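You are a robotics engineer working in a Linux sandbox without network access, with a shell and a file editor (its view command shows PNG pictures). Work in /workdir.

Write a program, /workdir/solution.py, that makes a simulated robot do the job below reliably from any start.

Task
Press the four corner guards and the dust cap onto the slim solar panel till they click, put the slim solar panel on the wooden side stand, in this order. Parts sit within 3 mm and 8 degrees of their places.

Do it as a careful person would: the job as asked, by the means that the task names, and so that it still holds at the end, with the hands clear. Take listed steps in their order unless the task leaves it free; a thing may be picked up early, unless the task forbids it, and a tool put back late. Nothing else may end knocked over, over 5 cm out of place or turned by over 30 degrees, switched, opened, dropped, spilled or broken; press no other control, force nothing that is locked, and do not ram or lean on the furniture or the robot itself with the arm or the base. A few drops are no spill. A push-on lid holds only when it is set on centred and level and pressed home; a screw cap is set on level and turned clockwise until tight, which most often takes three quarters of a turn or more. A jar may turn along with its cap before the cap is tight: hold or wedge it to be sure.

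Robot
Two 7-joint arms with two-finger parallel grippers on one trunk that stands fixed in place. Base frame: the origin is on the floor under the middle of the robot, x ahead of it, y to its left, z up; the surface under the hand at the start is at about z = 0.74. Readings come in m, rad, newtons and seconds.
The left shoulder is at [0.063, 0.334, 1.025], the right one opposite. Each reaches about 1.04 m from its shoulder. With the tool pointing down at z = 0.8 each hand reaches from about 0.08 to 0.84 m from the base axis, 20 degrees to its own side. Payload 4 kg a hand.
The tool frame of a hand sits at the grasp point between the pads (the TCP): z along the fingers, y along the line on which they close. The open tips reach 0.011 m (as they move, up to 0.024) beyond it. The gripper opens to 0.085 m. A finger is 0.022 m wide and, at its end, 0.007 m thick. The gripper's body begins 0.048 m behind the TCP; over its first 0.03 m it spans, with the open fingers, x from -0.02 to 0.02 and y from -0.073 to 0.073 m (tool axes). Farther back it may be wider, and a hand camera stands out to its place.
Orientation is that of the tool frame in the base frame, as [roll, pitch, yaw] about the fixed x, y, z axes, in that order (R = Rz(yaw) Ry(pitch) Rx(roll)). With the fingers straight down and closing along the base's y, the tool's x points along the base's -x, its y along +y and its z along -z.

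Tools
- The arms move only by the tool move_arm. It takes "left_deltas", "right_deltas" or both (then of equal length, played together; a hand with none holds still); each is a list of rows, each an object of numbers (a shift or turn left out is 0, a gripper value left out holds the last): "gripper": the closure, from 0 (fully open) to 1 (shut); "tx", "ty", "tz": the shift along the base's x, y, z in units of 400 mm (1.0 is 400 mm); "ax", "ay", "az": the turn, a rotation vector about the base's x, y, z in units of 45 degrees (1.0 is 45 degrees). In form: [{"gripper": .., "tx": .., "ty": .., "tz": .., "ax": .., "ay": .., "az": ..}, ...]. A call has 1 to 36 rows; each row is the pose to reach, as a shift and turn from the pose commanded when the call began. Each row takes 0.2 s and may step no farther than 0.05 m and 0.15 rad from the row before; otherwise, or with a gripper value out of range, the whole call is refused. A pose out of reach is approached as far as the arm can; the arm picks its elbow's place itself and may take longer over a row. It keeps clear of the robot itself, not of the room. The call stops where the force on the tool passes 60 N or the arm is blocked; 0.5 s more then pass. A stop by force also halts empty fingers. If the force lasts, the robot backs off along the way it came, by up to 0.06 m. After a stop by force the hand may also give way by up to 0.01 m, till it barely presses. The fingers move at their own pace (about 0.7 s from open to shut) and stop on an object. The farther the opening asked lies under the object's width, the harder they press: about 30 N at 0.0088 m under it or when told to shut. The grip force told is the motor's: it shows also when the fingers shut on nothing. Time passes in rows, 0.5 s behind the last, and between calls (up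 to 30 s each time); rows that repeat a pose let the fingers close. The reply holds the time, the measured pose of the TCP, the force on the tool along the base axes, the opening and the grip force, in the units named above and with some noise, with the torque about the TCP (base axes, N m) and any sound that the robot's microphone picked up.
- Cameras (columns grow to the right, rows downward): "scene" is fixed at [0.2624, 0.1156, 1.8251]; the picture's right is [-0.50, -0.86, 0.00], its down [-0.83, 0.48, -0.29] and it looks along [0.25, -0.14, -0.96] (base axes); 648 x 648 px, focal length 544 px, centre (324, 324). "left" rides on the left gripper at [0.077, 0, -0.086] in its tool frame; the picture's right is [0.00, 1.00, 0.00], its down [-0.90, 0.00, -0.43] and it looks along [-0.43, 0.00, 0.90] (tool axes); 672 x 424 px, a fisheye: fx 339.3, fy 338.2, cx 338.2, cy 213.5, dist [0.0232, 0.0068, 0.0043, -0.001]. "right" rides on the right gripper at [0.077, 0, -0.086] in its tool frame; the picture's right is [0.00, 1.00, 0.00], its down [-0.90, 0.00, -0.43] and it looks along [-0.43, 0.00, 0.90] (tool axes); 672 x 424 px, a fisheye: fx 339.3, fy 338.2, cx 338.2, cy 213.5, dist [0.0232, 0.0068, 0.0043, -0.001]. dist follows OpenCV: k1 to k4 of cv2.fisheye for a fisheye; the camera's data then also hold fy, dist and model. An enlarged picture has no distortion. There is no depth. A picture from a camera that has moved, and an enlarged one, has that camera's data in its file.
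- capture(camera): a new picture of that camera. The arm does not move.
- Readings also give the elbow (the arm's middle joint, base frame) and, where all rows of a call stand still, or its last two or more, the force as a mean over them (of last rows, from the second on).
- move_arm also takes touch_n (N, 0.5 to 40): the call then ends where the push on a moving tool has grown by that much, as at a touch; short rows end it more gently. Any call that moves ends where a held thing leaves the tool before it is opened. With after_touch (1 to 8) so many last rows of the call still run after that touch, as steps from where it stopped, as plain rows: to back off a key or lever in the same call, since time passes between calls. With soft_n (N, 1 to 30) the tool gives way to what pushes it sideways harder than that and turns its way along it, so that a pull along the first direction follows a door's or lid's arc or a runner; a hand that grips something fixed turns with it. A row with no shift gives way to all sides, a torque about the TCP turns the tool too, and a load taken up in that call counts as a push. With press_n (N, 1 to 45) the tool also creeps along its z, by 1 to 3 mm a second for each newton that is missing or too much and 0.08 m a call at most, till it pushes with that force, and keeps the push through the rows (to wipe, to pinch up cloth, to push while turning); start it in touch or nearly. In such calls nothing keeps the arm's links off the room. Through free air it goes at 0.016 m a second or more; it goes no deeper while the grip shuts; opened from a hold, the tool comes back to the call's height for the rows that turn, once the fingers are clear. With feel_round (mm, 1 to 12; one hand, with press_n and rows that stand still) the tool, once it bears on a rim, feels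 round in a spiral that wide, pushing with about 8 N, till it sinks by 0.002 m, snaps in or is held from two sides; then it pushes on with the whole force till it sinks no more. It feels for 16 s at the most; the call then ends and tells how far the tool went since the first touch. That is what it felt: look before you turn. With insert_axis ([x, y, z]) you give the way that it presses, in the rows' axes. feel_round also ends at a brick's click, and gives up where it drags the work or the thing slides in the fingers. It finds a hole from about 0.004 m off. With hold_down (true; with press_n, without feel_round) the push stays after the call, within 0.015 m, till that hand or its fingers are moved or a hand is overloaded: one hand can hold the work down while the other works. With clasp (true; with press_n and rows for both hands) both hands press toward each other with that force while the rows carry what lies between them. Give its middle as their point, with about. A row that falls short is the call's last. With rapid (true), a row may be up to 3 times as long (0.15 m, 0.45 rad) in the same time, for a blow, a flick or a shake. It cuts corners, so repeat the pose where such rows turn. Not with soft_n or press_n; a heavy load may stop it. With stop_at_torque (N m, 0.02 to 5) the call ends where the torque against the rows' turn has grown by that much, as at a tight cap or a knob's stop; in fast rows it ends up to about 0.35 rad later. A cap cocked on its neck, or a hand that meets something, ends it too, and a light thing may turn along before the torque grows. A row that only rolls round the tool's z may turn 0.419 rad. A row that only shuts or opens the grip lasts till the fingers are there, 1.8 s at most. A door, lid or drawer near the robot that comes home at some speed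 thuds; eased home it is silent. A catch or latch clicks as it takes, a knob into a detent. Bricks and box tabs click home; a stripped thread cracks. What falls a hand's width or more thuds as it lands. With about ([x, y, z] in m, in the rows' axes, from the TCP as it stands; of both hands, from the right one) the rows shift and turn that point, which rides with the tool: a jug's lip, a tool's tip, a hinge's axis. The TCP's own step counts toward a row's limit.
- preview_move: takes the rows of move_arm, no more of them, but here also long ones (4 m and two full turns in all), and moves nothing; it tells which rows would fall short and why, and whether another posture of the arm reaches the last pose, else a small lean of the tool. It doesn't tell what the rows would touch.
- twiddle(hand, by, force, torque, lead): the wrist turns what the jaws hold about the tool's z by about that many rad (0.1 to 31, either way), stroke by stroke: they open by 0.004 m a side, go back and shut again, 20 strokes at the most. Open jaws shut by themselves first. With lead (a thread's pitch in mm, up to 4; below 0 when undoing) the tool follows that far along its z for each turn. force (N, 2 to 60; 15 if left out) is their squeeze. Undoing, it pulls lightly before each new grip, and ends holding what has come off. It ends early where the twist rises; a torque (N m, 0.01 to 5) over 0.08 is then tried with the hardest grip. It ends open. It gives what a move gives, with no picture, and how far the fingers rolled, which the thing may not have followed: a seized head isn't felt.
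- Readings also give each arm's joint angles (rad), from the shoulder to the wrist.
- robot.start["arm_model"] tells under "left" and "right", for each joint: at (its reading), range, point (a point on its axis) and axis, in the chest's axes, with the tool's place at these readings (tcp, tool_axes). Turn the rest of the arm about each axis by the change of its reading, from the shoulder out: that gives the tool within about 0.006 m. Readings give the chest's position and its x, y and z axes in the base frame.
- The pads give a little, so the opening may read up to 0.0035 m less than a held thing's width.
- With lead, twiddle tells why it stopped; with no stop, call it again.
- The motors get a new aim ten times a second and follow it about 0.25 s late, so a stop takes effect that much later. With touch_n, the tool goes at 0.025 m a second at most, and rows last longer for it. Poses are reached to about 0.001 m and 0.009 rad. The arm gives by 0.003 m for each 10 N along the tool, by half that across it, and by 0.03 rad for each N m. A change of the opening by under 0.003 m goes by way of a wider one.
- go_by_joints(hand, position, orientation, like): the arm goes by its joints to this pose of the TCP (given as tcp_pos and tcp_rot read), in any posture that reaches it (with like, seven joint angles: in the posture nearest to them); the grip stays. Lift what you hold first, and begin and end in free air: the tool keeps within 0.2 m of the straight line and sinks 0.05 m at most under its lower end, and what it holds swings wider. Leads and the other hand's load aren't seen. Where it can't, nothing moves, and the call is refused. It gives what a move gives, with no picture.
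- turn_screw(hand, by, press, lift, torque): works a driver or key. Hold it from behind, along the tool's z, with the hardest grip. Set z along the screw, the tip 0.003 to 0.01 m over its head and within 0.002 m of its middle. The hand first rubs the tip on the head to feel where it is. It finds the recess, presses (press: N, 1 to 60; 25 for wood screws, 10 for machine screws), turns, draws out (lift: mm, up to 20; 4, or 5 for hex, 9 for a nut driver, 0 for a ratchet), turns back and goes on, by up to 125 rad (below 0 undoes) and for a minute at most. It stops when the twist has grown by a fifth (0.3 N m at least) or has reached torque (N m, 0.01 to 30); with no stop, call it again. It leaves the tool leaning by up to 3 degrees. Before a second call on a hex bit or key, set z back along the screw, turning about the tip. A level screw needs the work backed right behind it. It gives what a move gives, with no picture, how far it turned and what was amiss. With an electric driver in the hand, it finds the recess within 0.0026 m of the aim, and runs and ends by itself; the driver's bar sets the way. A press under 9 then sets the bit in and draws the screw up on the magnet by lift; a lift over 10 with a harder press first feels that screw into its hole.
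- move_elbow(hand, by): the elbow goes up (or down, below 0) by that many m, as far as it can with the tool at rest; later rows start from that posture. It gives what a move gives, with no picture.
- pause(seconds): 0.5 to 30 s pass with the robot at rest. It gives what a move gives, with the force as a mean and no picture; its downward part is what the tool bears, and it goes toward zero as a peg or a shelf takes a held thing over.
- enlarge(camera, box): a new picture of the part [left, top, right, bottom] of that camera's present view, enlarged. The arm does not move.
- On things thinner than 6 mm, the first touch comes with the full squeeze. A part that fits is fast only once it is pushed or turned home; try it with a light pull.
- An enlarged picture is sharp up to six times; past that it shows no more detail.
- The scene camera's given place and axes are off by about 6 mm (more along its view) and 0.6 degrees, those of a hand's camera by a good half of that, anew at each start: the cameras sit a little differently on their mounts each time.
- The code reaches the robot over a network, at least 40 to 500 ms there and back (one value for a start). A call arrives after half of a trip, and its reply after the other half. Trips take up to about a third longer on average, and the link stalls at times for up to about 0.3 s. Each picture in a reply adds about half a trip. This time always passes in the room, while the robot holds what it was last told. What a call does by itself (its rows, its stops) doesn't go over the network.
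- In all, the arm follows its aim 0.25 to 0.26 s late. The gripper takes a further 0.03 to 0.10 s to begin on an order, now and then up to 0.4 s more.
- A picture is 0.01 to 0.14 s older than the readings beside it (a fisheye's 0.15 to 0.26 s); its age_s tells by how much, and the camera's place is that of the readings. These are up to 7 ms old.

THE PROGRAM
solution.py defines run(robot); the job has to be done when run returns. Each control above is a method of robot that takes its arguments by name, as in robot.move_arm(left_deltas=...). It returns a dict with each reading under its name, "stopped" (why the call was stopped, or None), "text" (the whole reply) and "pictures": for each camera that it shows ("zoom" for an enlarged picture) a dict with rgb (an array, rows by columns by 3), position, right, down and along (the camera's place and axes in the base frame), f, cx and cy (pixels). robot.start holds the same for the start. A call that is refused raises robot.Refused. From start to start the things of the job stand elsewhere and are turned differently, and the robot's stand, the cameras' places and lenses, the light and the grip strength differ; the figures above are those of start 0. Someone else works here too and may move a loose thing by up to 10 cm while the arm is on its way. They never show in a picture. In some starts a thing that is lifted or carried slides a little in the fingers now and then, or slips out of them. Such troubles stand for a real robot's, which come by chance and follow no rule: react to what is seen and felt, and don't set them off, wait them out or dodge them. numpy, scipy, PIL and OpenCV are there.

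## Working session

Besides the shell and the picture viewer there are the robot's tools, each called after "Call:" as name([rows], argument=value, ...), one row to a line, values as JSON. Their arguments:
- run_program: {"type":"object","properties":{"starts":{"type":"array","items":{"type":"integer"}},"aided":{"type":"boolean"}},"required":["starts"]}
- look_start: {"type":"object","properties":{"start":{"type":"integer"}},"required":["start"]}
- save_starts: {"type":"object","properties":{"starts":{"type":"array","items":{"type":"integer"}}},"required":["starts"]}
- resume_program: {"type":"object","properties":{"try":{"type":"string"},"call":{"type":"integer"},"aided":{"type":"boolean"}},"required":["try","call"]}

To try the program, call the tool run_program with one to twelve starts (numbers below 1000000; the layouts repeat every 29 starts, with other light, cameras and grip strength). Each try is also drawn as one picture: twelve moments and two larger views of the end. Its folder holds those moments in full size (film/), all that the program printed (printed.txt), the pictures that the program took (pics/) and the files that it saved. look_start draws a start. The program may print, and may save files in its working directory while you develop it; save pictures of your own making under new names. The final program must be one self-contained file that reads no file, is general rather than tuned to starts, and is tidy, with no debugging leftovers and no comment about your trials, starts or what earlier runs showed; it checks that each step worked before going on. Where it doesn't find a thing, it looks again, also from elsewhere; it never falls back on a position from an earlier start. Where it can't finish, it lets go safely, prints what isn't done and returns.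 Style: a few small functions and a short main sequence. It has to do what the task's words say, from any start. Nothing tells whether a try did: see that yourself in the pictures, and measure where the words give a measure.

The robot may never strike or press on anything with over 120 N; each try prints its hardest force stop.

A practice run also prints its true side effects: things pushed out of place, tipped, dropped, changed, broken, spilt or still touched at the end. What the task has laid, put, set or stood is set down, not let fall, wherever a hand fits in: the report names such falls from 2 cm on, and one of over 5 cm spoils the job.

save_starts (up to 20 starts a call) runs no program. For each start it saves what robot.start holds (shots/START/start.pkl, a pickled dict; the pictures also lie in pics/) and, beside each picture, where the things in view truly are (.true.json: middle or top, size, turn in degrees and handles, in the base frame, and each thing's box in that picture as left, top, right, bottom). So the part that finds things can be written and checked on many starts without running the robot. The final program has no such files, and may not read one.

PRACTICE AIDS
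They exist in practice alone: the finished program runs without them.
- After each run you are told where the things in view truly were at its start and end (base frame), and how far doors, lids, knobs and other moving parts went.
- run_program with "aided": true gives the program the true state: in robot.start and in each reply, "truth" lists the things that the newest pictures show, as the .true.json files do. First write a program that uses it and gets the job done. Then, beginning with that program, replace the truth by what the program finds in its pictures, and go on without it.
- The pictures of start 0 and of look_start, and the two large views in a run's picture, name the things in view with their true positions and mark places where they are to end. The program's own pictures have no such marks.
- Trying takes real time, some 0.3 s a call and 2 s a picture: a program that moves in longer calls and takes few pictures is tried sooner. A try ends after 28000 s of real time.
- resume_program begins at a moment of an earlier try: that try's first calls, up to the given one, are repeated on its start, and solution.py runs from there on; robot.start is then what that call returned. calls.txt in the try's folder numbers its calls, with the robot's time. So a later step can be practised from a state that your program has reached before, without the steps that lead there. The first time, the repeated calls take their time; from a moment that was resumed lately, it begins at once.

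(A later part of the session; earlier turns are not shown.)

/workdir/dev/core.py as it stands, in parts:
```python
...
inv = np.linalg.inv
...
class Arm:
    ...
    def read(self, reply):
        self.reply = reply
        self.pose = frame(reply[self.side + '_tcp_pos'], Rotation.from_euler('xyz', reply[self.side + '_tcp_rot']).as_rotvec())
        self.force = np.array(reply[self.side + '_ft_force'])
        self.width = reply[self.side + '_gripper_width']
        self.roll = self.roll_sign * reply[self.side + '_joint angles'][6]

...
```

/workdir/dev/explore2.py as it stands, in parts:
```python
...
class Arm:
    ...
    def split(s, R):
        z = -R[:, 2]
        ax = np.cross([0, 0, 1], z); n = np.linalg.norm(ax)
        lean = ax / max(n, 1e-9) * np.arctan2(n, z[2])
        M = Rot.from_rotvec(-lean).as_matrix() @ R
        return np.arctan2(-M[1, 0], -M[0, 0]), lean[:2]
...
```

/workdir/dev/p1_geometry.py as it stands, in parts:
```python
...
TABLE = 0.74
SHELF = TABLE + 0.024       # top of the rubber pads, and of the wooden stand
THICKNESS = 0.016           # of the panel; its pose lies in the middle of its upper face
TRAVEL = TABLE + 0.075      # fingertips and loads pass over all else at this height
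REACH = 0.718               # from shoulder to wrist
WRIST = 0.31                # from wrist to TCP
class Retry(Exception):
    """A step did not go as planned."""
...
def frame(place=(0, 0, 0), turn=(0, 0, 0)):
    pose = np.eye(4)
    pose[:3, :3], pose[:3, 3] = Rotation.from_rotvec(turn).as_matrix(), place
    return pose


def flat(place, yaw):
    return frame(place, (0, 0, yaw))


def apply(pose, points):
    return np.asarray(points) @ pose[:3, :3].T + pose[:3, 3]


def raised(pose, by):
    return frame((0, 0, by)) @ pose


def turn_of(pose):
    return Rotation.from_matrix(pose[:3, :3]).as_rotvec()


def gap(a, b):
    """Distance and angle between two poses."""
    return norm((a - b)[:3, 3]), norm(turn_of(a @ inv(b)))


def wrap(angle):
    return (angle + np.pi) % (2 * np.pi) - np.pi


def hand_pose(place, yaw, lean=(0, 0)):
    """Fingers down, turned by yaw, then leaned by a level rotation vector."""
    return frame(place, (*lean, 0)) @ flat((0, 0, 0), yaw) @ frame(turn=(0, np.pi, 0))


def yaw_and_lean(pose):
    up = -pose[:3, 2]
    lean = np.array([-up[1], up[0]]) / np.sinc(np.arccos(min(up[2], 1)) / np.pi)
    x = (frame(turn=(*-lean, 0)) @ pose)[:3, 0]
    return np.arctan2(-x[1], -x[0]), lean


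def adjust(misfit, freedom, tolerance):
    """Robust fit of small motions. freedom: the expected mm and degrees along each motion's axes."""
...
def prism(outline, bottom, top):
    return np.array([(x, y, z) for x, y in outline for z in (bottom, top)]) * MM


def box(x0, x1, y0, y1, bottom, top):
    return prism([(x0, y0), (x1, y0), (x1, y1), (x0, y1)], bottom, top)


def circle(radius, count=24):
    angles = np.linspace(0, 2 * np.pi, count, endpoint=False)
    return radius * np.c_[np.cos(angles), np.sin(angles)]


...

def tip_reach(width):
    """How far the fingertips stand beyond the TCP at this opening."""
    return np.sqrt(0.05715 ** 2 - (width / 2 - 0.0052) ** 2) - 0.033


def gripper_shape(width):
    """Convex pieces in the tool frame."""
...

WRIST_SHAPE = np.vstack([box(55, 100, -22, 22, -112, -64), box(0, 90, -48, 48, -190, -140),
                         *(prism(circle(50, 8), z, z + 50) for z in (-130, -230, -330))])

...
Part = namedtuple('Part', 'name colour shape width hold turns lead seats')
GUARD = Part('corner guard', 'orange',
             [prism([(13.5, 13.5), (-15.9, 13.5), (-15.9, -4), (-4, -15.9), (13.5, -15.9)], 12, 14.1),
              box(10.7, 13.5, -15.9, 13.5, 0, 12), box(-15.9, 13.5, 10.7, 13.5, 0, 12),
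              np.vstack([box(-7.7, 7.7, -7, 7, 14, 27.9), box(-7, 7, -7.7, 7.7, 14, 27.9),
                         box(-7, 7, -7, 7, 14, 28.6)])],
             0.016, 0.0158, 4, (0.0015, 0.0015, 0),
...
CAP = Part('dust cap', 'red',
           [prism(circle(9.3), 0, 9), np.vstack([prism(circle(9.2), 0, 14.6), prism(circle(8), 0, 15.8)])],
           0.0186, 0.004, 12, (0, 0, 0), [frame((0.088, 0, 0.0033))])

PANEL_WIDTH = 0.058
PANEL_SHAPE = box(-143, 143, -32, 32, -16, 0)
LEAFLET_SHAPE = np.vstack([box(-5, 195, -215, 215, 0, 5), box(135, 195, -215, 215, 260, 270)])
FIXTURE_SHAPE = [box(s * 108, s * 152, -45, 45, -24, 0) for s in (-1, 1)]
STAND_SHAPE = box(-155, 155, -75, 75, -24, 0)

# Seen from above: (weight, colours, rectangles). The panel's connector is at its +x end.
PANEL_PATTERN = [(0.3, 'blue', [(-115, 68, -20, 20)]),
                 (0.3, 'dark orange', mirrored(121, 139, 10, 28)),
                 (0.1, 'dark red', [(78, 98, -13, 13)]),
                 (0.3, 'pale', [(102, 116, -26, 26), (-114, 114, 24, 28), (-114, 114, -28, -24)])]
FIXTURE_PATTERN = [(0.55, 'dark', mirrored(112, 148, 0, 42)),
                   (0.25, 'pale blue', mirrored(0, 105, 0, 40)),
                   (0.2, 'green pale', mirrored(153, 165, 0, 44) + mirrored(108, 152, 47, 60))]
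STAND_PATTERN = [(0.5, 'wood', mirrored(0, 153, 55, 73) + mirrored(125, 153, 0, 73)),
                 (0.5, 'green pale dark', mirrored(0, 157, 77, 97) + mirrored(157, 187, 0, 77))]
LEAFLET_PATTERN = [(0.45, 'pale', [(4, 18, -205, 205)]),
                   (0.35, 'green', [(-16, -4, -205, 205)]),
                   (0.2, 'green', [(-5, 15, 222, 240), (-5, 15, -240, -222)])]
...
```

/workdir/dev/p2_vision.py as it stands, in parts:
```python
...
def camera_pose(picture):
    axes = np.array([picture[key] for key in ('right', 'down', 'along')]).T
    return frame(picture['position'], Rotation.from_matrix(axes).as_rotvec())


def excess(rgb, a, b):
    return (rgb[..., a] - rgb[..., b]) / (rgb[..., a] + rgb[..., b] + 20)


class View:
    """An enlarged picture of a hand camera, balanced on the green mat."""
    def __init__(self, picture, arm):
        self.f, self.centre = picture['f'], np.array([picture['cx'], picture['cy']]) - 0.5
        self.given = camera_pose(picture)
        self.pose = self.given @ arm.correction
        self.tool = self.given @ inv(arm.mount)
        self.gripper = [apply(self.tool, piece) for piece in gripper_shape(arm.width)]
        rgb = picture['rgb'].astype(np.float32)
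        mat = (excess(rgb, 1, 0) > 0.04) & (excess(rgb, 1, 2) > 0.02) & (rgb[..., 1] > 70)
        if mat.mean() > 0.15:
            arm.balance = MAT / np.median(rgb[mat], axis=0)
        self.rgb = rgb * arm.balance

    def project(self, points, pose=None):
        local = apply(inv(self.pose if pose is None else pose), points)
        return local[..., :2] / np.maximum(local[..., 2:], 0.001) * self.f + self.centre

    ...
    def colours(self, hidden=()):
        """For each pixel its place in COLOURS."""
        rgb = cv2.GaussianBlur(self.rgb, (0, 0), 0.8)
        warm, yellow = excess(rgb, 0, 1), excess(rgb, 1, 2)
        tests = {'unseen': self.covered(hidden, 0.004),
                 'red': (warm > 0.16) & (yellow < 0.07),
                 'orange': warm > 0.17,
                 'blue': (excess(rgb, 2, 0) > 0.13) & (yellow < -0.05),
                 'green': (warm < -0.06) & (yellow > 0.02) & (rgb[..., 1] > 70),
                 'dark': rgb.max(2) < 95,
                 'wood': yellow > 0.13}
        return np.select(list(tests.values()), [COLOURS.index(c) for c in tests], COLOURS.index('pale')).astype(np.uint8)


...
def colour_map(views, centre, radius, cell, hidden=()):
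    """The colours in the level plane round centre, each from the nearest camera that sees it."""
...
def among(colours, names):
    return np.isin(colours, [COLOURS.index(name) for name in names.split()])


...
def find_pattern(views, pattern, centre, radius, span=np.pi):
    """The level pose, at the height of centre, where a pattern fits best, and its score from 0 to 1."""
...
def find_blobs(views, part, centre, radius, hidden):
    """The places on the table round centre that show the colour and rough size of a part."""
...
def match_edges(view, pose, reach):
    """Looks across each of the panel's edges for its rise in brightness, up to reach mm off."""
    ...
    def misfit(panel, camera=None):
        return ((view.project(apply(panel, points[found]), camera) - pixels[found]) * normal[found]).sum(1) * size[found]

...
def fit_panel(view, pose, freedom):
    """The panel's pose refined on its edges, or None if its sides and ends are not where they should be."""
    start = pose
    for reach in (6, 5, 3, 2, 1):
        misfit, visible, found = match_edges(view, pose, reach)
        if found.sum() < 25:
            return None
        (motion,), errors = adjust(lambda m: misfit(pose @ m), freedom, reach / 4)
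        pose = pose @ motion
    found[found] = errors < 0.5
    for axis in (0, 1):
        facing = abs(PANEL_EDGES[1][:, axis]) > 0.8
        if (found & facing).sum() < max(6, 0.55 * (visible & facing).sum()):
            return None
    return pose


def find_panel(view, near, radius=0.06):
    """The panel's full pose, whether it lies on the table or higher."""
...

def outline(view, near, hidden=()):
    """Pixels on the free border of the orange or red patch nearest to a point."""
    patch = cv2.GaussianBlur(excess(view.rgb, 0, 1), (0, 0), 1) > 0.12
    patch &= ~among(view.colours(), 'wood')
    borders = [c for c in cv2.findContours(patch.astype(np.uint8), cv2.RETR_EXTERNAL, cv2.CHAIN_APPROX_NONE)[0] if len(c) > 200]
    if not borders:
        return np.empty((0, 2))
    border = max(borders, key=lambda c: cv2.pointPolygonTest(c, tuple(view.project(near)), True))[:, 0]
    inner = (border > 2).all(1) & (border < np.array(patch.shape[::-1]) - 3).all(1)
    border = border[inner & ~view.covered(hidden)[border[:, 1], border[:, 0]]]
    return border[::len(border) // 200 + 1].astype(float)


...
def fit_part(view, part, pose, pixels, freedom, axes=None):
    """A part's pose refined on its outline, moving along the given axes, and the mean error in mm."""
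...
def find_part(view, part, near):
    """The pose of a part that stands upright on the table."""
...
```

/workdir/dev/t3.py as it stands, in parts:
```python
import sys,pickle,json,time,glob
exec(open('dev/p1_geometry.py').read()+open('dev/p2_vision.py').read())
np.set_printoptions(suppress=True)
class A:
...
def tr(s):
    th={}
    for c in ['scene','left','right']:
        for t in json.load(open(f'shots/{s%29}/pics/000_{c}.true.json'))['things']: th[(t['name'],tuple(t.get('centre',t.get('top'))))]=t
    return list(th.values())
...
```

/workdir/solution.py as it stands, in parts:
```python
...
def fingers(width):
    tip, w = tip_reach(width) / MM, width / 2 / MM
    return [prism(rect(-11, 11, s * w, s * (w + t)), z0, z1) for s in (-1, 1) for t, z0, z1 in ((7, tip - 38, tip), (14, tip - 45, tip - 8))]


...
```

```bash
cd /workdir && cat runs/007_start2/solution.py | sed -n '/^def run/,$p' | head -120; cat runs/007_start2/printed.txt | cut -c1-220 | tail -40
```

```text
def run(robot):
    try: go(robot)
    finally: pickle.dump(LOG, open('log.pkl', 'wb'))
def inhand(L, shape, grasp1):
    H = L.pose @ inv(grasp1)
    v = L.look(ball(apply(H, (0, 0, 0.012)), 0.035))
    tool = v.given @ inv(L.mount); H = tool @ inv(grasp1)
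    px = outline(v, apply(H, (0, 0, 0.012)), cover(v, [apply(tool, f) for f in fingers(L.width)], 0.001))
    H1, e = fit_outline(v, shape, H, px, (3, .5, 3, .5, 5, .5), tool @ frame((0, 0, 0.018)))
    print('in hand', show(inv(H) @ H1), round(e, 3))
    return inv(H1) @ tool
def settle(L, goal):
    L.move(goal, step=0.02)
    for i in range(3):
        d = (goal - L.pose)[:3, 3]
        if np.linalg.norm(d[:2]) < 0.0005: break
        L.move(shifted(L.aim, 0.6 * d))
    print('   settled', i, ((L.pose - goal)[:3, 3] * 1000).round(1))
def go(robot):
    L = Arm(robot, 'left'); R = Arm(robot, 'right'); D = np.radians
    R.move(hand_pose((0.48, -0.36, 1.05), D(10)))
    t = truth(robot.start, 'slim solar panel')[0]
    P = flat(np.array(t['centre']) + (0, 0, 0.003), D(t['yaw']))
    views = []
    for yaw, lean, dist, slant in [(-90, (0, 0), 0.25, -0.7), (180, (0, -0.25), 0.2, -0.1), (90, (0.2, 0), 0.25, -0.7)]:
        L.move(L.viewpoint(P[:3, 3], D(yaw), lean, dist, slant), hold=2)
        views.append(L.look(apply(P, PANEL_BOX)))
    P, q, e = fit_panel(views, P, (8, 6, 4, 2, 1, 1), True)
    L.correction = inv(views[0].given) @ views[0].pose
    print('panel', show(P), q, e, show(L.correction))
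    for g, (su, sv), yaw, k in [((0.406, 0.213), (-1, -1), 152, 0), ((0.428, 0.112), (-1, 1), -40, 180), ((0.347, 0.073), (0, 0), 180, 0)]:
        G = flat((*g, 0.74), D(yaw)); shape = GUARD if su else CAP
        cyaw = {(1, 1): 0, (-1, 1): 90, (-1, -1): 180, (1, -1): 270, (0, 0): 270}[su, sv]
        seat = flat((0.13 * su, 0.019 * sv, -0.012), D(cyaw)) if su else flat((0.088, 0, 0.002), D(cyaw))
        L.move(hand_pose((*g, 0.84), D(yaw + k)), width=0.04, hold=2)
        v = L.look(ball(G[:3, 3] + (0, 0, 0.014), 0.045))
        G, e = fit_outline(v, shape, G, outline(v, G[:3, 3] + (0, 0, 0.014), cover(v, [])), (50, 50, 0, 0, 0, 90 if su else 0))
        print('part', show(G), e)
        grasp = hand_pose((0, 0, (0.0155 if su else 0.005) + tip_reach(0.016)), D(k))
        settle(L, G @ grasp)
        L.move(L.aim, width=0, hold=1); print('w', L.width)
        L.move(shifted(L.aim, (0, 0, 0.06)), hold=1)
        grasp = inhand(L, shape, grasp)
        L.move(shifted(P @ seat @ grasp, (0, 0, 0.035)), hold=1)
        grasp = inhand(L, shape, grasp)
        goal = P @ seat @ grasp
        out = (P @ seat)[:3, :3] @ (0.0015, 0.0015, 0) * abs(su)
        settle(L, shifted(goal, out + (0, 0, 0.015)))
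        if su:
            L.move(shifted(L.aim, (0, 0, -0.005)))
            L.move(shifted(L.aim, -out))
        for i in range(16):
            print('   off', ((L.pose - goal)[:3, 3] * 1000).round(1), L.force)
            if abs(L.force[2]) > 35 or 'click' in L.reply['text']: break
            L.move(shifted(L.aim, (0, 0, -0.002)), hold=0)
        inhand(L, shape, grasp)
        L.move(L.aim, width=0.03, hold=1)
        L.move(shifted(L.aim, (0, 0, 0.04)), hold=1)
        v = L.look(ball(apply(P @ seat, (0, 0, 0.012)), 0.04))
        H, e = fit_outline(v, shape, P @ seat, outline(v, apply(P @ seat, (0, 0, 0.014)), cover(v, [])), (3, 3, 3, 3, 3, 3))
        print('seated', show(inv(P @ seat) @ H), e)
in hand [ 0.16  0.55 -0.07] [ 1.2  -0.18  0.1 ] 0.101
seated [ 0.31 -0.6   0.56] [ 0.35 -0.27 -0.56] 0.10620321026353707
part [429.64 111.93 740.  ] [  0.     0.   -39.67] 0.09416095980824687
   settled 0 [ 0.2 -0.  -0.6]
w 0.0161
in hand [-0.84  0.22 -0.89] [ 0.1  -0.04  0.1 ] 0.04
in hand [5.96 0.86 7.04] [ -0.08 -15.28  -0.16] 0.575
   settled 2 [ 1.5 -0.4  4.7]
   off [ 2.5  0.8 19.6] [ 1.1  2.4 28.4]
   off [ 2.6  0.5 19.5] [-1.3  2.4 32.7]
   off [ 3.3  0.3 19.4] [ 0.   1.1 33.4]
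   off [ 4.2  0.2 19.3] [-0.8  1.6 36.5]
in hand [16.19  4.07 21.96] [-1.53 27.39  0.19] 0.334
left t 65.3 at [0.5835 0.228  0.8087] err [ 5.8  0.1 11.6] [-0.05 -1.11  0.25] F [ 0.2 -1.  -1. ] w 0.0301 0.3 ['heard: snap']
seated [31.74  6.5  41.34] [  8.38 -43.37   7.31] 1.3481439555716763
part [347.66  73.23 740.  ] [  0.   0. 180.] 0.12823058003261073
   settled 2 [-0.7 -0.5  0.8]
w 0.0186
in hand [-0.17 -0.13 -0.34] [-0.03 -3.54 -0.  ] 0.128
in hand [ 0.06 -0.09 -0.16] [-0.03 -0.88 -0.  ] 0.116
   settled 2 [-0.1 -0.4  0.7]
   off [-0.1 -0.4 15.7] [ 0.3  0.7 -0.1]
   off [ 0.  -0.6 13.6] [-0.3  0.3 -0.3]
   off [-0.1  0.7 11.6] [-0.1  0.1 -1. ]
   off [-0.4 -0.5  9.3] [ 0.1  0.6 -0.5]
   off [-0.2 -0.   8.1] [-0.6  0.5 -0.2]
   off [-0.3 -0.1  5.2] [0.6 0.8 0. ]
   off [0.  0.2 4.2] [-0.1  0.  -0.5]
   off [-0.3 -0.   3.1] [1.2 1.8 1.4]
   off [-0.1 -0.   2.8] [0.2 0.6 4.3]
left t 88.8 at [0.5556 0.0097 0.8127] err [0.3 0.5 3.6] [-0.23  0.12  0.04] F [-0.4  2.6  7.1] w 0.0186 40.4 ['heard: snap']
   off [ 0.  -0.   1.3] [-0.4  2.6  7.1]
   off [ 0.1 -0.   1.3] [-1.2  3.2  9.3]
   off [ 0.4 -0.   1.1] [-2.4  5.1 13. ]
   off [ 0.3 -0.   1. ] [-2.2  4.6 17. ]
   off [ 0.3 -0.   0.9] [-2.8  4.1 17.1]
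   off [0.4 0.1 0.7] [-4.9  6.  22.3]
   off [0.5 0.1 0.2] [-5.   5.9 23.9]
in hand [0.72 0.14 3.45] [ 0.12 -2.3  -0.01] 0.253
seated [0.15 0.25 1.98] [-0.21  0.24  0.14] 0.11114121143723571
```

View /workdir/start0/pics/000_scene.png

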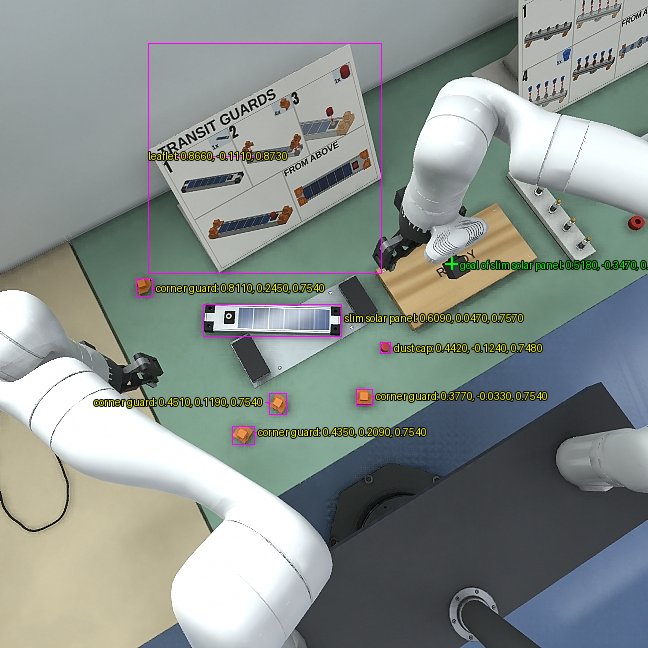

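```bash
cd /workdir && cat > dev/t4.py <<'E'
exec(open('dev/t3.py').read().split("if __name__")[0])
for s in (0,3,9,12,16,17,20,22,25,28):
    L=pickle.load(open(f'runs/008_start{s}/log.pkl','rb')); T=tr(s); out={}
    for l in L:
        v=View(l['pic'],A(l)); rgb=cv2.GaussianBlur(v.rgb,(0,0),0.8); warm,yel=excess(rgb,0,1),excess(rgb,1,2)
        for t in T:
            if t['name'] in('dust cap','corner guard'):
                u=v.project(np.array(t['centre'])).astype(int)
                if (u<15).any() or (u>655).any(): continue
                sl=np.s_[u[1]-14:u[1]+14,u[0]-14:u[0]+14]; m=warm[sl]>0.17
                if m.sum()>10: out.setdefault(t['name'],[]).append(np.percentile(yel[sl][m],[25,50,75]))
    print(s,{k:(np.min(x,0).round(2).tolist(),np.max(x,0).round(2).tolist()) for k,x in out.items()})
E
python3 dev/t4.py
cat > dev/t5.py <<'E'
exec(open('dev/t3.py').read().split("if __name__")[0])
for s in range(29):
    T=tr(s); g=lambda n:[t for t in T if t['name']==n]
    lf=g('leaflet'); 
    if not lf: print(s,'no leaflet'); continue
    F=flat((*lf[0]['centre'][:2],0),np.radians(lf[0]['yaw']+90))@frame((-0.0965,0,0))
    o=[]
    for t in g('corner guard')+g('dust cap'):
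        q=apply(inv(F),t['centre'])
        if q[0]>-0.06: o.append((t['name'][:3],round(q[0],3),round(abs(q[1])-0.21,3)))
    S=g('wooden side stand'); 
    print(s,'leafyaw',lf[0]['yaw'],'fix',(np.array(S[0]['top'][:2])+(0.04,0.345)).round(3) if S else None,o)
E
python3 dev/t5.py | sed 's/np.float64//g'
```

```text
0 {'corner guard': ([0.24, 0.28, 0.32], [0.37, 0.41, 0.48]), 'dust cap': ([0.03, 0.04, 0.05], [0.05, 0.06, 0.09])}
3 {'corner guard': ([0.25, 0.28, 0.29], [0.34, 0.38, 0.46]), 'dust cap': ([0.06, 0.07, 0.08], [0.07, 0.08, 0.09])}
9 {'corner guard': ([0.27, 0.31, 0.33], [0.35, 0.39, 0.45]), 'dust cap': ([0.03, 0.04, 0.05], [0.05, 0.06, 0.08])}
12 {'corner guard': ([0.26, 0.31, 0.33], [0.36, 0.42, 0.45]), 'dust cap': ([0.04, 0.04, 0.06], [0.05, 0.06, 0.09])}
16 {'corner guard': ([0.28, 0.29, 0.32], [0.36, 0.4, 0.45]), 'dust cap': ([0.04, 0.04, 0.05], [0.06, 0.1, 0.3])}
17 {'corner guard': ([0.25, 0.26, 0.29], [0.36, 0.39, 0.46]), 'dust cap': ([0.04, 0.04, 0.06], [0.06, 0.07, 0.09])}
20 {'corner guard': ([0.27, 0.3, 0.32], [0.36, 0.39, 0.47]), 'dust cap': ([0.06, 0.07, 0.08], [0.06, 0.07, 0.09])}
22 {'corner guard': ([0.25, 0.28, 0.33], [0.35, 0.39, 0.46]), 'dust cap': ([0.03, 0.04, 0.05], [0.06, 0.07, 0.09])}
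25 {'corner guard': ([0.23, 0.26, 0.28], [0.35, 0.39, 0.43]), 'dust cap': ([0.03, 0.04, 0.05], [0.06, 0.07, 0.09])}
28 {'corner guard': ([0.25, 0.28, 0.3], [0.35, 0.39, 0.44]), 'dust cap': ([0.04, 0.06, 0.08], [0.05, 0.07, 0.08])}
0 leafyaw -88.0 fix [ 0.558 -0.002] [('cor', (0.054), (0.148))]
1 no leaflet
2 no leaflet
3 no leaflet
4 leafyaw -105.0 fix [0.608 0.048] []
5 no leaflet
6 leafyaw -83.0 fix [0.658 0.148] []
7 leafyaw -100.0 fix [0.658 0.098] []
8 no leaflet
9 leafyaw -84.0 fix [0.608 0.048] [('cor', (0.063), (0.138)), ('cor', (0.056), (0.208)), ('cor', (0.047), (0.092))]
10 no leaflet
11 leafyaw -90.0 fix [0.558 0.098] [('cor', (-0.055), (-0.056))]
12 no leaflet
13 no leaflet
14 leafyaw -98.0 fix [0.608 0.048] []
15 no leaflet
16 leafyaw -91.0 fix [0.608 0.048] [('cor', (0.037), (0.088)), ('cor', (0.138), (0.117)), ('cor', (0.0), (0.192))]
17 leafyaw -98.0 fix [0.608 0.048] [('cor', (-0.023), (0.047))]
18 no leaflet
19 no leaflet
20 no leaflet
21 no leaflet
22 leafyaw -86.0 fix [0.508 0.148] [('cor', (-0.031), (0.121))]
23 no leaflet
24 leafyaw -100.0 fix [0.608 0.048] [('dus', (-0.019), (0.04))]
25 no leaflet
26 no leaflet
27 no leaflet
28 no leaflet
```

```bash
cd /workdir && python3 - <<'E'
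import re
p=open('dev/p1_geometry.py').read()
p=p.replace("TRAVEL = TABLE + 0.075      # fingertips and loads pass over all else at this height\n",
"OVER_PARTS = TABLE + 0.04   # the panel passes over all else at this height\nOVER_PANEL = TABLE + 0.07   # and so do fingertips and small parts at this one\n")
p=p.replace('''PANEL_WIDTH = 0.058
PANEL_SHAPE = box(-143, 143, -32, 32, -16, 0)
''','')
p=p.replace('''           0.0186, 0.004, 12, (0, 0, 0), [frame((0.088, 0, 0.0033))])
''','''           0.0186, 0.004, 12, (0, 0, 0), [frame((0.088, 0, 0.0033))])
PANEL = Part('solar panel', 'blue', [box(-143, 143, -29, 29, -16, 0)], 0.058, -0.0135, 2, None, [])
''')
p=p.replace('''LEAFLET_SHAPE = np.vstack([box(-5, 195, -215, 215, 0, 5), box(135, 195, -215, 215, 260, 270)])
FIXTURE_SHAPE = [box(s * 108, s * 152, -45, 45, -24, 0) for s in (-1, 1)]
STAND_SHAPE = box(-155, 155, -75, 75, -24, 0)
''','''LEAFLET_SHAPE = [np.vstack([box(-5, 195, -215, 215, 0, 5), box(135, 195, -215, 215, 260, 270)])]
FIXTURE_SHAPE = [box(s * 108, s * 152, -45, 45, -24, 0) for s in (-1, 1)]
STAND_SHAPE = [box(-155, 155, -75, 75, -24, 0)]
LOOSE_SHAPE = [np.vstack([prism(circle(24, 8), 0, 15), prism(circle(15, 8), 0, 30)])]
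''')
p=p.replace('''def tip_reach(width):''','''def placed(pose, shape):
    return [apply(pose, piece) for piece in shape]


def separation(a, b):
    """At least this much room lies between two convex hulls."""
    return max((p.points @ q.equations[:, :3].T + q.equations[:, 3]).min(0).max() for p, q in ((a, b), (b, a)))


def tip_reach(width):''')
p=p.replace('''WRIST_SHAPE = np.vstack([box(55, 100, -22, 22, -112, -64), box(0, 90, -48, 48, -190, -140),
                         *(prism(circle(50, 8), z, z + 50) for z in (-130, -230, -330))])''','''WRIST_SHAPE = [box(20, 100, -22, 22, -112, -64), box(0, 90, -48, 48, -190, -140), prism(circle(50, 8), -330, -80)]''')
open('dev/p1_geometry.py','w').write(p)
p=open('dev/p2_vision.py').read()
p=p.replace("(yellow < 0.07)","(yellow < 0.16)")
p=p.replace("self.gripper = [apply(self.tool, piece) for piece in gripper_shape(arm.width)]","self.gripper = placed(self.tool, gripper_shape(arm.width))")
p=p.replace("    start = pose\n","")
p=p.replace('''def outline(view, near, hidden=()):''','''def camera_correction(views, poses):
    """The change to the camera's mount by which all views of the panel agree."""
    misfits = [match_edges(view, pose, 1)[0] for view, pose in zip(views, poses)]
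    (_, correction), errors = adjust(
        lambda m, c: np.concatenate([misfit(poses[0] @ m, view.given @ c) for view, misfit in zip(views, misfits)]),
        [(500,) * 6, (50, 50, 50, 5, 5, 5)], 3)
    if np.median(errors) > 0.2:
        raise Retry('the views of the panel disagree')
    return correction


def outline(view, near, hidden=()):''')
open('dev/p2_vision.py','w').write(p)
E
cat > dev/p3_motion.py <<'E'


# ---------------------------------------------------------------- motion

class Arm:
    """One arm with its camera. aim is the commanded pose, load the held part and the hand's pose on it."""

    def __init__(self, robot, side):
        model = robot.start['arm_model'][side]
        self.robot, self.side, self.sign = robot, side, 1 if side == 'left' else -1
        self.shoulder = np.add(model['point'][1], robot.start['chest position'])
        self.roll_sign = -np.sign(np.dot(model['axis'][6], model['tool_axes'][2]))
        self.read(robot.start)
        self.aim, self.load = self.pose, None
        self.lens = robot.start['pictures'][side]
        self.mount = inv(self.pose) @ camera_pose(self.lens)
        self.correction, self.calibrated, self.balance = np.eye(4), False, np.ones(3, np.float32)

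    def read(self, reply):
        turn = Rotation.from_euler('xyz', reply[f'{self.side}_tcp_rot']).as_rotvec()
        self.pose = frame(reply[f'{self.side}_tcp_pos'], turn)
        self.push, self.width = reply[f'{self.side}_ft_force'][2], reply[f'{self.side}_gripper_width']
        self.roll = self.roll_sign * reply[f'{self.side}_joint angles'][6]
        self.clicked = any(sound in reply.get('text', '') for sound in ('snap', 'click'))

    def easy_yaw(self, place):
        """The yaw at which the wrist is in the middle of its range."""
        return np.arctan2(*(place - self.shoulder)[1::-1]) + np.pi

    def roll_at(self, pose):
        return wrap(yaw_and_lean(pose)[0] - self.easy_yaw(pose[:3, 3]))

    def reaches(self, pose):
        return norm(apply(pose, (0, 0, -WRIST)) - self.shoulder) < REACH

    def path(self, goal, step):
        """Poses along the straight way to a goal, turning the way that the wrist allows."""
        start, end = (np.r_[p[:3, 3], np.hstack(yaw_and_lean(p))] for p in (self.aim, goal))
        start[3] = self.easy_yaw(start[:3]) + self.roll + wrap(self.roll_at(self.aim) - self.roll)
        turn = wrap(end[3] - start[3])
        end[3] = start[3] + turn if abs(turn) < 0.2 else self.easy_yaw(end[:3]) + self.roll_at(goal)
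        count = int(max(norm((end - start)[:3]) / step, norm((end - start)[3:]) / 0.14)) + 1
        return [hand_pose(p[:3], p[3], p[4:]) for p in np.linspace(start, end, count + 1)[1:]]

    def move(self, goal, width=None, step=0.04, hold=0, **touch):
        """Goes to a pose. With touch_n, tells whether a touch ended the move."""
        path = self.path(goal, step) + [goal] * hold
        grip = {} if width is None else {'gripper': float(np.clip(1 - width / 0.085, 0, 1))}
        for poses in (path[i:i + 36] for i in range(0, len(path), 36)):
            steps = [np.r_[(p - self.aim)[:3, 3] / 0.4, turn_of(p @ inv(self.aim)) / (np.pi / 4)] for p in poses]
            rows = [dict(zip(('tx', 'ty', 'tz', 'ax', 'ay', 'az'), s.tolist()), **grip) for s in steps]
            reply = self.robot.move_arm(**{f'{self.side}_deltas': rows}, **touch)
            self.read(reply)
            self.aim = poses[-1]
            if reply['stopped'] and touch and 'touch' in reply['stopped']:
                self.aim = raised(goal, self.pose[2, 3] - goal[2, 3])
                return True
            if reply['stopped'] or gap(self.pose, self.aim)[0] > 0.02:
                self.aim = self.pose
                raise Retry(f'the {self.side} arm stopped short: {reply["stopped"]}')
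        return False

    def shift(self, by, **options):
        return self.move(frame(by) @ self.aim, **options)

    def grip(self, width):
        self.move(self.aim, width, hold=1)

    def settle(self, goal):
        """Goes to a pose and takes out what is left of the error."""
        self.move(goal, step=0.02)
        for _ in range(4):
            distance, angle = gap(goal, self.pose)
            if distance < 0.0007 and angle < 0.01:
                return
            error = 0.6 * turn_of(inv(self.pose) @ goal) * (angle > 0.01)
            self.move(frame(0.6 * (goal - self.pose)[:3, 3]) @ self.aim @ frame(turn=error))
        if gap(goal, self.pose)[0] > 0.003:
            raise Retry(f'the {self.side} hand does not reach its place')

    def lifted(self, pose):
        """The pose, raised if need be so that hand and load pass over everything on the table."""
        part, grasp = self.load or (None, None)
        points = np.vstack(placed(pose @ inv(grasp), part.shape) if part else placed(pose, gripper_shape(0.03)))
        return raised(pose, max(0, (OVER_PARTS if part is PANEL else OVER_PANEL) - points[:, 2].min()))

    def travel(self, goal, leaflet, width=None):
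        """Goes up, across to over the goal by way of the room in front of the leaflet, and rests there."""
        start, end = self.lifted(self.aim), self.lifted(goal)
        fronts = [frame(-leaflet[:3, 0] * max(0, apply(inv(leaflet), p[:3, 3])[0] + 0.16)) @ p for p in (start, end)]
        for pose in (start, *fronts):
            if min(max(gap(pose, other)) for other in (self.aim, end)) > 0.001:
                self.move(pose)
        self.move(end, width, hold=2)

    def viewpoint(self, point, yaw, distance, slant=-0.2, lean=0):
        """The hand's pose from which the camera sees a point at this slant, leaning outward as far as needed."""
        outward = (point - self.shoulder)[:2] / norm((point - self.shoulder)[:2])
        seen = self.mount[:3, 3] + distance * np.array([np.sin(slant), 0, np.cos(slant)])
        poses = [hand_pose(point, yaw, a * outward[::-1] * (1, -1)) @ frame(-seen) for a in np.arange(lean, 0.7, 0.05)]
        return next(filter(self.reaches, poses), poses[-1])

    def look(self, points=None):
        """An enlarged view of these points, or else a wide one."""
        size = np.array(self.lens['rgb'].shape[1::-1])
        corners = np.r_[0.13 * size[0], 0, 0.87 * size[0], size[1]]
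        if points is not None:
            local = apply(inv(self.pose @ self.mount), points)
            matrix = np.array([[self.lens['f'], 0, self.lens['cx']], [0, self.lens['fy'], self.lens['cy']], [0, 0, 1]])
            rays = local[None, :, :2] / np.maximum(local[:, 2:], 0.01)
            pixels = np.clip(cv2.fisheye.distortPoints(rays, matrix, np.array(self.lens['dist']))[0], 0, size)
            corners = np.r_[pixels.min(0), pixels.max(0)]
        reply = self.robot.enlarge(camera=self.side, box=corners.astype(int).tolist())
        return View(reply['pictures']['zoom'], self)
E
cat > dev/p4_job.py <<'E'


# ---------------------------------------------------------------- the workplace

class Bench:
    """What is known of the table, and how far the job has come."""

    def __init__(self, robot):
        self.arms = [Arm(robot, side) for side in ('left', 'right')]
        self.mounted, self.loose, self.views = [], [], []
        self.fixture = self.stand = self.leaflet = self.panel = None

    def survey(self, attempt):
        """Finds everything from high above; the hands look from another side at each attempt."""
        x, y, z, yaw = [(0.5, 0.22, 1.15, 0), (0.52, 0.3, 1.12, -np.pi / 2), (0.44, 0.2, 1.15, np.pi)][attempt % 3]
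        for arm in self.arms:
            self.go(arm, hand_pose((x, y * arm.sign, z), yaw * arm.sign), 0.085, alone=False)
        self.views = [arm.look() for arm in self.arms]
        self.stand = self.find('stand', STAND_PATTERN, [(0.55, 0, SHELF)], 0.55, np.pi / 2)
        self.fixture = self.find('fixture', FIXTURE_PATTERN, [(0.55, 0, SHELF)], 0.45, np.pi / 2)
        self.leaflet = self.find('leaflet', LEAFLET_PATTERN, [(*self.fixture[:2, 3] + (0.2, 0), TABLE)], 0.35, 0.6)
        self.panel = self.find('panel', PANEL_PATTERN, [(0.55, 0, z + THICKNESS) for z in (TABLE, SHELF)], 0.5, np.pi)
        hidden = placed(self.leaflet, LEAFLET_SHAPE)
        self.loose = [(part, place) for part in (GUARD, CAP)
                      for place in find_blobs(self.views, part, self.fixture[:3, 3], 0.55, hidden)
                      if all(norm(place[:2] - (self.panel @ seat)[:2, 3]) > 0.035 for _, seat in self.mounted)]

    def find(self, name, pattern, centres, radius, span):
        pose, score = max((find_pattern(self.views, pattern, c, radius, span) for c in centres), key=lambda f: f[1])
        if score < 0.55:
            raise Retry(f'the {name} is not in sight')
        return pose

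    def free_seats(self, part):
        return [seat for seat in part.seats if not any(seat is taken for _, taken in self.mounted)]

    def free_spot(self):
        """A bare place on the mat that both arms reach."""
        middle = np.array([0.45, 0, TABLE])
        points, colours = colour_map(self.views, middle, 0.25, 0.005)
        room = 0.005 * cv2.distanceTransform(among(colours, 'green').astype(np.uint8), cv2.DIST_L2, 3)
        return points.reshape(-1, 3)[np.argmax(np.minimum(room, 0.06) - 0.1 * norm(points - middle, axis=2))]

    def parts(self):
        """Convex pieces of the loose and the mounted parts."""
        return ([piece for _, place in self.loose for piece in placed(frame(place), LOOSE_SHAPE)]
                + [piece for part, seat in self.mounted for piece in placed(self.panel @ seat, part.shape)])

    def easiest(self, options, width):
        """Of (arm, hand poses, ...) the one in reach with most room and least strain, or None."""
        things = ((self.leaflet, LEAFLET_SHAPE), (self.fixture, FIXTURE_SHAPE), (self.stand, STAND_SHAPE),
                  (self.panel, PANEL.shape))
        obstacles = [ConvexHull(piece) for piece in sum((placed(*thing) for thing in things), self.parts())]
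        scales = np.r_[0.012, np.full(len(obstacles) - 1, 0.003)]

        def cost(option):
            arm, poses = option[:2]
            total = 0.1 * np.ptp([arm.roll_at(pose) for pose in poses])
            for pose in poses:
                hand = [ConvexHull(piece) for piece in placed(pose, gripper_shape(width) + WRIST_SHAPE)]
                room = np.array([min(separation(piece, other) for piece in hand) for other in obstacles])
                total += 10 * np.exp(-room / scales).sum() + 3 * norm(yaw_and_lean(pose)[1])
                total += (arm.roll_at(pose) / 2.4) ** 8
            return total

        return min((o for o in options if all(o[0].reaches(raised(p, 0.04)) for p in o[1])), key=cost, default=None)

    def go(self, arm, pose, width=None, alone=True):
        """Brings a hand over a pose, with the other one out of its way."""
        for other in self.arms:
            if alone and other is not arm:
                self.park(other)
        if self.leaflet is None:
            arm.move(pose, width, hold=2)
        else:
            arm.travel(pose, self.leaflet, width)

    def park(self, arm):
        place = np.array([0.42, 0.45 * arm.sign, 1.08])
        if norm(arm.aim[:3, 3] - place) > 0.01:
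            self.go(arm, hand_pose(place, arm.easy_yaw(place) + np.clip(arm.roll, -2, 2)), alone=False)


# ---------------------------------------------------------------- looking closely

def view_from_side(bench, arm, pose, turn=0, distance=0.28, slant=-0.2, lean=0):
    """A view of the panel or a support; with no turn, its length lies across the picture."""
    place, across = pose[:3, 3], np.arctan2(pose[1, 1], pose[0, 1])
    yaw = arm.easy_yaw(place) + wrap(2 * (across - arm.easy_yaw(place))) / 2 + turn
    bench.go(arm, arm.viewpoint(place, yaw, distance, slant, lean), 0.085)
    return arm.look(apply(pose, box(-185, 185, -95, 95, 0, 0)))


def calibrate(bench, arm):
    if arm.calibrated:
        return
    turn = np.copysign(np.pi / 2, arm.roll)
    views, poses = [], []
    for stance in ((turn, 0.25, -0.7, 0), (0, 0.2, -0.1, 0.25), (-turn, 0.25, -0.7, 0.2)):
        views.append(view_from_side(bench, arm, bench.panel, *stance))
        bench.panel = find_panel(views[-1], bench.panel[:3, 3])
        poses.append(bench.panel)
    arm.correction, arm.calibrated = camera_correction(views, poses), True


def locate_part(bench, arm, part, place):
    poses = [arm.viewpoint(place + (0, 0, 0.014), arm.easy_yaw(place) + roll, 0.19) for roll in (0, -0.8, 0.8, -1.6, 1.6)]
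    choice = bench.easiest([(arm, [pose]) for pose in poses], 0.04)
    bench.go(arm, choice[1][0] if choice else poses[0], 0.04)
    return find_part(arm.look(place + box(-50, 50, -50, 50, 14, 14)), part, place)


def locate_panel_end(bench, arm, seat, hand):
    """Measures the panel anew at the end where a seat is, with the hand turned as it will be there."""
    end = bench.panel @ frame((np.copysign(0.1, seat[0, 3]), 0, 0))
    bench.go(arm, arm.viewpoint(end[:3, 3], yaw_and_lean(hand)[0], 0.17))
    view = arm.look(apply(end, box(-70, 70, -40, 40, 0, 0)))
    pose = fit_panel(view, bench.panel, (20, 20, 0.5, 0, 0, 10))
    if pose is None or gap(pose, bench.panel)[0] > 0.008:
        raise Retry('the panel has moved')
    bench.panel = pose


def check_grasp(bench, arm):
    """Measures how the small part sits in the fingers."""
    part, grasp = arm.load
    middle = apply(arm.pose @ inv(grasp), (0, 0, 0.012))
    view = arm.look(middle + box(-25, 25, -25, 25, -20, 20))
    pixels = outline(view, middle, bench.parts())
    pose, error = fit_part(view, part, view.tool @ inv(grasp), pixels, (3, 0.5, 3, 0.5, 5, 0.5),
                           view.tool @ frame((0, 0, 0.018)))
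    if error > 0.3:
        raise Retry(f'the {part.name} does not sit well in the fingers')
    arm.load = part, inv(pose) @ view.tool


# ---------------------------------------------------------------- handling

def grasps(part, leans=(0, 0.12, 0.24, 0.36)):
    """The hand's poses on a part; a leaning hand keeps its camera on the upper side."""
    return [hand_pose((0, 0, part.hold + 0.011 * np.sin(lean)), yaw) @ frame(turn=(0, lean, 0))
            @ frame((0, 0, -tip_reach(part.width)))
            for lean in leans for yaw in np.linspace(0, 2 * np.pi, part.turns, endpoint=False)]


def opening(part):
    return part.width + (0.018 if part is PANEL else 0.012)


def pick(bench, arm, part, pose, grasp):
    bench.go(arm, pose @ grasp, opening(part))
    arm.settle(raised(pose @ grasp, 0.02))
    if arm.shift((0, 0, -0.02), step=0.005, touch_n=5):
        raise Retry(f'the fingers met something on their way to the {part.name}')
    arm.grip(0)
    if abs(arm.width - part.width) > 0.004:
        raise Retry(f'the fingers missed the {part.name}')
    arm.load = part, inv(pose) @ arm.pose
    arm.move(arm.lifted(arm.aim), step=0.015)


def release(arm):
    arm.load = None
    arm.grip(arm.width + 0.01)
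    arm.move(arm.lifted(arm.aim), step=0.015)


def set_down(bench, arm, pose):
    """Lowers the load to a pose till it bears on something, and lets go."""
    goal = pose @ arm.load[1]
    bench.go(arm, goal)
    arm.settle(raised(goal, 0.014))
    arm.shift((0, 0, -0.02), step=0.003, touch_n=5)
    release(arm)


def set_aside(bench, arm):
    """Stands the held small part on a bare place."""
    spot, (_, grasp) = bench.free_spot(), arm.load
    poses = [flat(spot, yaw) for yaw in np.linspace(-np.pi, np.pi, 12, endpoint=False)]
    set_down(bench, arm, min(poses, key=lambda pose: abs(arm.roll_at(pose @ grasp))))


def press(bench, arm, seat):
    """Slides the held part up to its seat and pushes it down; tells whether it clicked."""
    arm.move(raised(bench.panel @ seat @ arm.load[1], 0.026), step=0.02, hold=2)
    check_grasp(bench, arm)
    part, grasp = arm.load
    lead = (bench.panel @ seat)[:3, :3] @ part.lead
    arm.settle(frame(lead) @ raised(bench.panel @ seat @ grasp, 0.015))
    arm.shift((0, 0, -0.0055))
    arm.shift(-lead)
    for _ in range(14):
        if arm.clicked or arm.push > 20:
            break
        arm.shift((0, 0, -0.0015))
    if arm.clicked:
        arm.shift((0, 0, -0.003))
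        return True
    arm.move(arm.lifted(arm.aim), step=0.01)
    return False


def let_go(bench, arm):
    """Puts down what the hand still holds, and takes it clear."""
    if arm.load and abs(arm.width - arm.load[0].width) < 0.006:
        if arm.load[0] is not PANEL:
            return set_aside(bench, arm)
        arm.shift((0, 0, -0.06), step=0.003, touch_n=5)
    release(arm)


# ---------------------------------------------------------------- the steps of the job

def plan_carry(bench, arms, support):
    goals = [raised(support, THICKNESS) @ flat((0, 0, 0), yaw) for yaw in (0, np.pi)]
    plan = bench.easiest([(arm, [bench.panel @ grasp, goal @ grasp], grasp, goal)
                          for arm, grasp, goal in product(arms, grasps(PANEL), goals)], opening(PANEL))
    if plan is None:
        raise Retry('the panel is out of reach')
    return plan


def bring_panel(bench, name, pattern):
    """Lays the panel in the middle of the fixture or the stand, unless it is seen to lie there."""
    arm = plan_carry(bench, bench.arms, getattr(bench, name))[0]
    calibrate(bench, arm)
    for _ in range(4):
        support = getattr(bench, name)
        support, score = find_pattern([view_from_side(bench, arm, support)], pattern, support[:3, 3], 0.04, np.pi / 2)
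        if score < 0.7:
            raise Retry(f'the {name} is not where it was seen')
        setattr(bench, name, support)
        bench.panel = find_panel(view_from_side(bench, arm, bench.panel), bench.panel[:3, 3])
        ends = apply(inv(raised(support, THICKNESS)) @ bench.panel, [(-0.13, 0, 0), (0.13, 0, 0)])
        if (abs(abs(ends) - (0.13, 0, 0)) < (0.007, 0.009, 0.003)).all():
            return
        _, _, grasp, goal = plan_carry(bench, [arm], support)
        pick(bench, arm, PANEL, bench.panel, grasp)
        set_down(bench, arm, goal)
        bench.panel = goal
    raise Retry(f'the panel does not come to rest on the {name}')


def mount_next(bench, part):
    """Presses the leftmost loose part into the leftmost seat in reach, or brings it nearer."""
    places = [place for kind, place in bench.loose if kind is part]
    if not places:
        raise Retry(f'no loose {part.name} is in sight')
    place = max(places, key=lambda p: p[1])
    bench.loose = [entry for entry in bench.loose if entry[1] is not place]
    seats = sorted(bench.free_seats(part), key=lambda seat: -(bench.panel @ seat)[1, 3])
    upright = grasps(part, [0])
    arms = sorted(bench.arms, key=lambda arm: norm(arm.shoulder - place))
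    arm, seat = next(((arm, seat) for seat in seats for arm in arms
                      if all(arm.reaches(raised(p @ upright[0], 0.05)) for p in (frame(place), bench.panel @ seat))),
                     (arms[0], None))
    calibrate(bench, arm)
    pose = locate_part(bench, arm, part, place)
    plan = seat is not None and bench.easiest(
        [(arm, [pose @ grasp, bench.panel @ seat @ flat((0, 0, 0), yaw) @ grasp], grasp, yaw)
         for grasp in upright for yaw in ([0] if part is GUARD else np.arange(4) * np.pi / 2)], opening(part))
    if plan:
        _, (_, hand), grasp, yaw = plan
        pick(bench, arm, part, pose, grasp)
        for _ in range(3):
            locate_panel_end(bench, arm, seat, hand)
            if press(bench, arm, seat @ flat((0, 0, 0), yaw)):
                bench.mounted.append((part, seat))
                return release(arm)
        raise Retry(f'the {part.name} does not click in')
    plan = bench.easiest([(arm, [pose @ grasp], grasp) for grasp in grasps(part)], opening(part))
    if plan is None:
        raise Retry(f'the {part.name} is out of reach')
    pick(bench, arm, part, pose, plan[2])
    check_grasp(bench, arm)
    set_aside(bench, arm)
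    raise Retry(f'the {part.name} was brought nearer')


def run(robot):
    bench = Bench(robot)
    for attempt in range(15):
        try:
            bench.survey(attempt)
            if bench.free_seats(GUARD) or bench.free_seats(CAP):
                bring_panel(bench, 'fixture', FIXTURE_PATTERN)
            for part in (GUARD, CAP):
                while bench.free_seats(part):
                    mount_next(bench, part)
            bring_panel(bench, 'stand', STAND_PATTERN)
            print('Done: all five parts have clicked in, and the panel lies on the stand.')
            break
        except (Retry, robot.Refused) as trouble:
            print(f'Looking again: {trouble}.')
            for arm in bench.arms:
                let_go(bench, arm)
    else:
        print(f'Not done: {len(bench.free_seats(GUARD))} corner guards and {len(bench.free_seats(CAP))} dust caps',
              'are still to be pressed on, and the panel is not on the stand.')
    for arm in bench.arms:
        bench.park(arm)
E
cat > dev/wrap.py <<'E'


# ======== development wrapper
import pickle, traceback, time
np.set_printoptions(suppress=True, linewidth=200)
LOG, TRACE, NOW = [], [], [0.0]
def _show(T):
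    if T is None: return 'None'
    return f"{(T[:3,3]*1000).round(1)}{np.degrees(Rotation.from_matrix(T[:3,:3]).as_euler('xyz')).round(1)}"
def note(*a, loud=False):
    s = f'{NOW[0]:.0f}s #{CALLS[0]} ' + ' '.join(map(str, a)); TRACE.append(s)
    if loud: print(s)
CALLS = [0]
class Proxy:
    def __init__(s, r): s.r = r; s.start = r.start; s.Refused = r.Refused
    def __getattr__(s, n):
        f = getattr(s.r, n)
        def g(**k):
            CALLS[0] += 1
            r = f(**k)
            NOW[0] = r.get('time_s', NOW[0])
            if n == 'move_arm':
                side = 'left' if 'left_deltas' in k else 'right'
                extra = [l[:150] for l in r['text'].split('\n') if not any(l.startswith(q) for q in ('left_', 'right_', 'chest', 'time'))]
                note('   mv', side[0], len(k[side + '_deltas']), np.round(np.array(r[side + '_tcp_pos']) * 1000, 1), np.degrees(r[side + '_tcp_rot']).round(1), 'F', r[side + '_ft_force'], 'w', r[side + '_gripper_width'], r[side + '_grasp_force'], 'q', np.round(r[side + '_joint angles'], 1).tolist() if len(k[side + '_deltas']) > 5 else '', r['stopped'] or '', extra or '')
            if 'truth' in r and n == 'enlarge': LAST[0] = r['truth']
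            return r
        return g
LAST = [None]
_look = Arm.look
def look(self, points=None):
    v = _look(self, points)
    LOG.append(dict(tag=f'{len(LOG)} ' + ' '.join(f.name for f in traceback.extract_stack() if f.name in WATCH)[-22:], pic=dict(rgb=np.clip(v.rgb / self.balance, 0, 255).round().astype(np.uint8), f=v.f, cx=v.centre[0] + .5, cy=v.centre[1] + .5, position=v.given[:3, 3], right=v.given[:3, 0], down=v.given[:3, 1], along=v.given[:3, 2]), side=self.side, pose=self.pose, corr=self.correction, mount=self.mount, w=self.width, load=self.load and (self.load[0].name, self.load[1]), panel=BENCH[0].panel, parts=BENCH[0].parts() if BENCH[0].panel is not None else [], truth=LAST[0], balance=self.balance))
    note('  look', len(LOG) - 1, 'f', round(v.f))
    return v
Arm.look = look
WATCH = 'survey calibrate locate_part locate_panel_end check_grasp bring_panel check_seat'.split()
BENCH = [None]
def _wrap(name, after):
    if name not in globals(): return
    f = globals()[name]
    def g(*a, **k):
        r = f(*a, **k); after(r, *a); return r
    globals()[name] = g
_wrap('find_panel', lambda r, *a: note('find_panel', _show(r)))
_wrap('fit_panel', lambda r, v, p, f: note(' fit_panel', _show(r), 'from', _show(p)))
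_wrap('find_pattern', lambda r, *a: note(' pattern', _show(r[0]), round(float(r[1]), 2)))
_wrap('find_part', lambda r, v, p, n: note('find_part', p.name, _show(r), 'near', (n * 1000).round()))
_wrap('fit_part', lambda r, v, p, q, px, f, *a: a and note(' fit_part', _show(inv(q) @ r[0]), round(r[1], 3), len(px)))
_wrap('camera_correction', lambda r, *a: note('correction', _show(r)))
_wrap('pick', lambda r, b, a, p, pose, g: note('picked', a.side, p.name, _show(pose), 'grasp', _show(g)))
_wrap('press', lambda r, b, a, s: note('press', a.load[0].name, r, loud=not r))
_survey = Bench.survey
def survey(self, *a):
    BENCH[0] = self; _survey(self, *a); note('survey', [(p.name[:3], (q[:2] * 1000).round().tolist()) for p, q in self.loose])
Bench.survey = survey
_print = print
def print(*a, **k):
    s = ' '.join(map(str, a))
    if not s[:1].isdigit(): s = f'{NOW[0]:.0f}s #{CALLS[0]} pic{len(LOG) - 1} ' + s; TRACE.append('*** ' + s)
    _print(s)
_run = run
def run(robot):
    try: _run(Proxy(robot))
    except Exception: _print(traceback.format_exc()[-900:])
    finally:
        for l in LOG: l['pic']['rgb'] = cv2.imencode('.png', l['pic']['rgb'], [cv2.IMWRITE_PNG_COMPRESSION, 1])[1]
        pickle.dump(LOG, open('log.pkl', 'wb')); open('trace.txt', 'w').write('\n'.join(TRACE) + '\n')
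E
cat > dev/build.sh <<'E'
#!/bin/bash
cd /workdir
{ cat dev/p1_geometry.py; echo; echo; cat dev/p2_vision.py dev/p3_motion.py dev/p4_job.py; } | cat -s | python3 -c "
import sys,re
s=sys.stdin.read()
s=re.sub(r'\n+(?=(def |class |# -----))', '\n\n\n', s)
s=re.sub(r'(# -----[^\n]*)\n+', r'\1\n\n', s)
sys.stdout.write(s)" > dev/final.py
if [ "$1" = final ]; then cp dev/final.py solution.py; else cat dev/final.py dev/wrap.py > solution.py; fi
python3 -c "import ast;ast.parse(open('solution.py').read())" && wc -l solution.py
E
chmod +x dev/build.sh; dev/build.sh; cat dev/logm.py; df -h /workdir | tail -1
```

```text
918 solution.py
import sys,pickle
from PIL import Image, ImageDraw
L=pickle.load(open(sys.argv[1],'rb')); out,cols,size=sys.argv[2],int(sys.argv[3]),int(sys.argv[4])
idx=[int(a) for a in sys.argv[5:]] or range(len(L))
ims=[Image.fromarray(L[i]['pic']['rgb']) for i in idx]
ims=[i.resize((size,int(i.height*size/i.width)),Image.LANCZOS) if i.width!=size else i for i in ims]
h=max(i.height for i in ims)
m=Image.new('RGB',(size*cols,h*((len(ims)+cols-1)//cols)))
for k,i in enumerate(ims):
    ImageDraw.Draw(i).text((3,3),f"{idx[k]} {L[idx[k]]['tag']}",fill=(255,0,255))
    m.paste(i,(size*(k%cols),h*(k//cols)))
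m.save(out)
/dev/vda        252G  1.8G   80G   3% /
```

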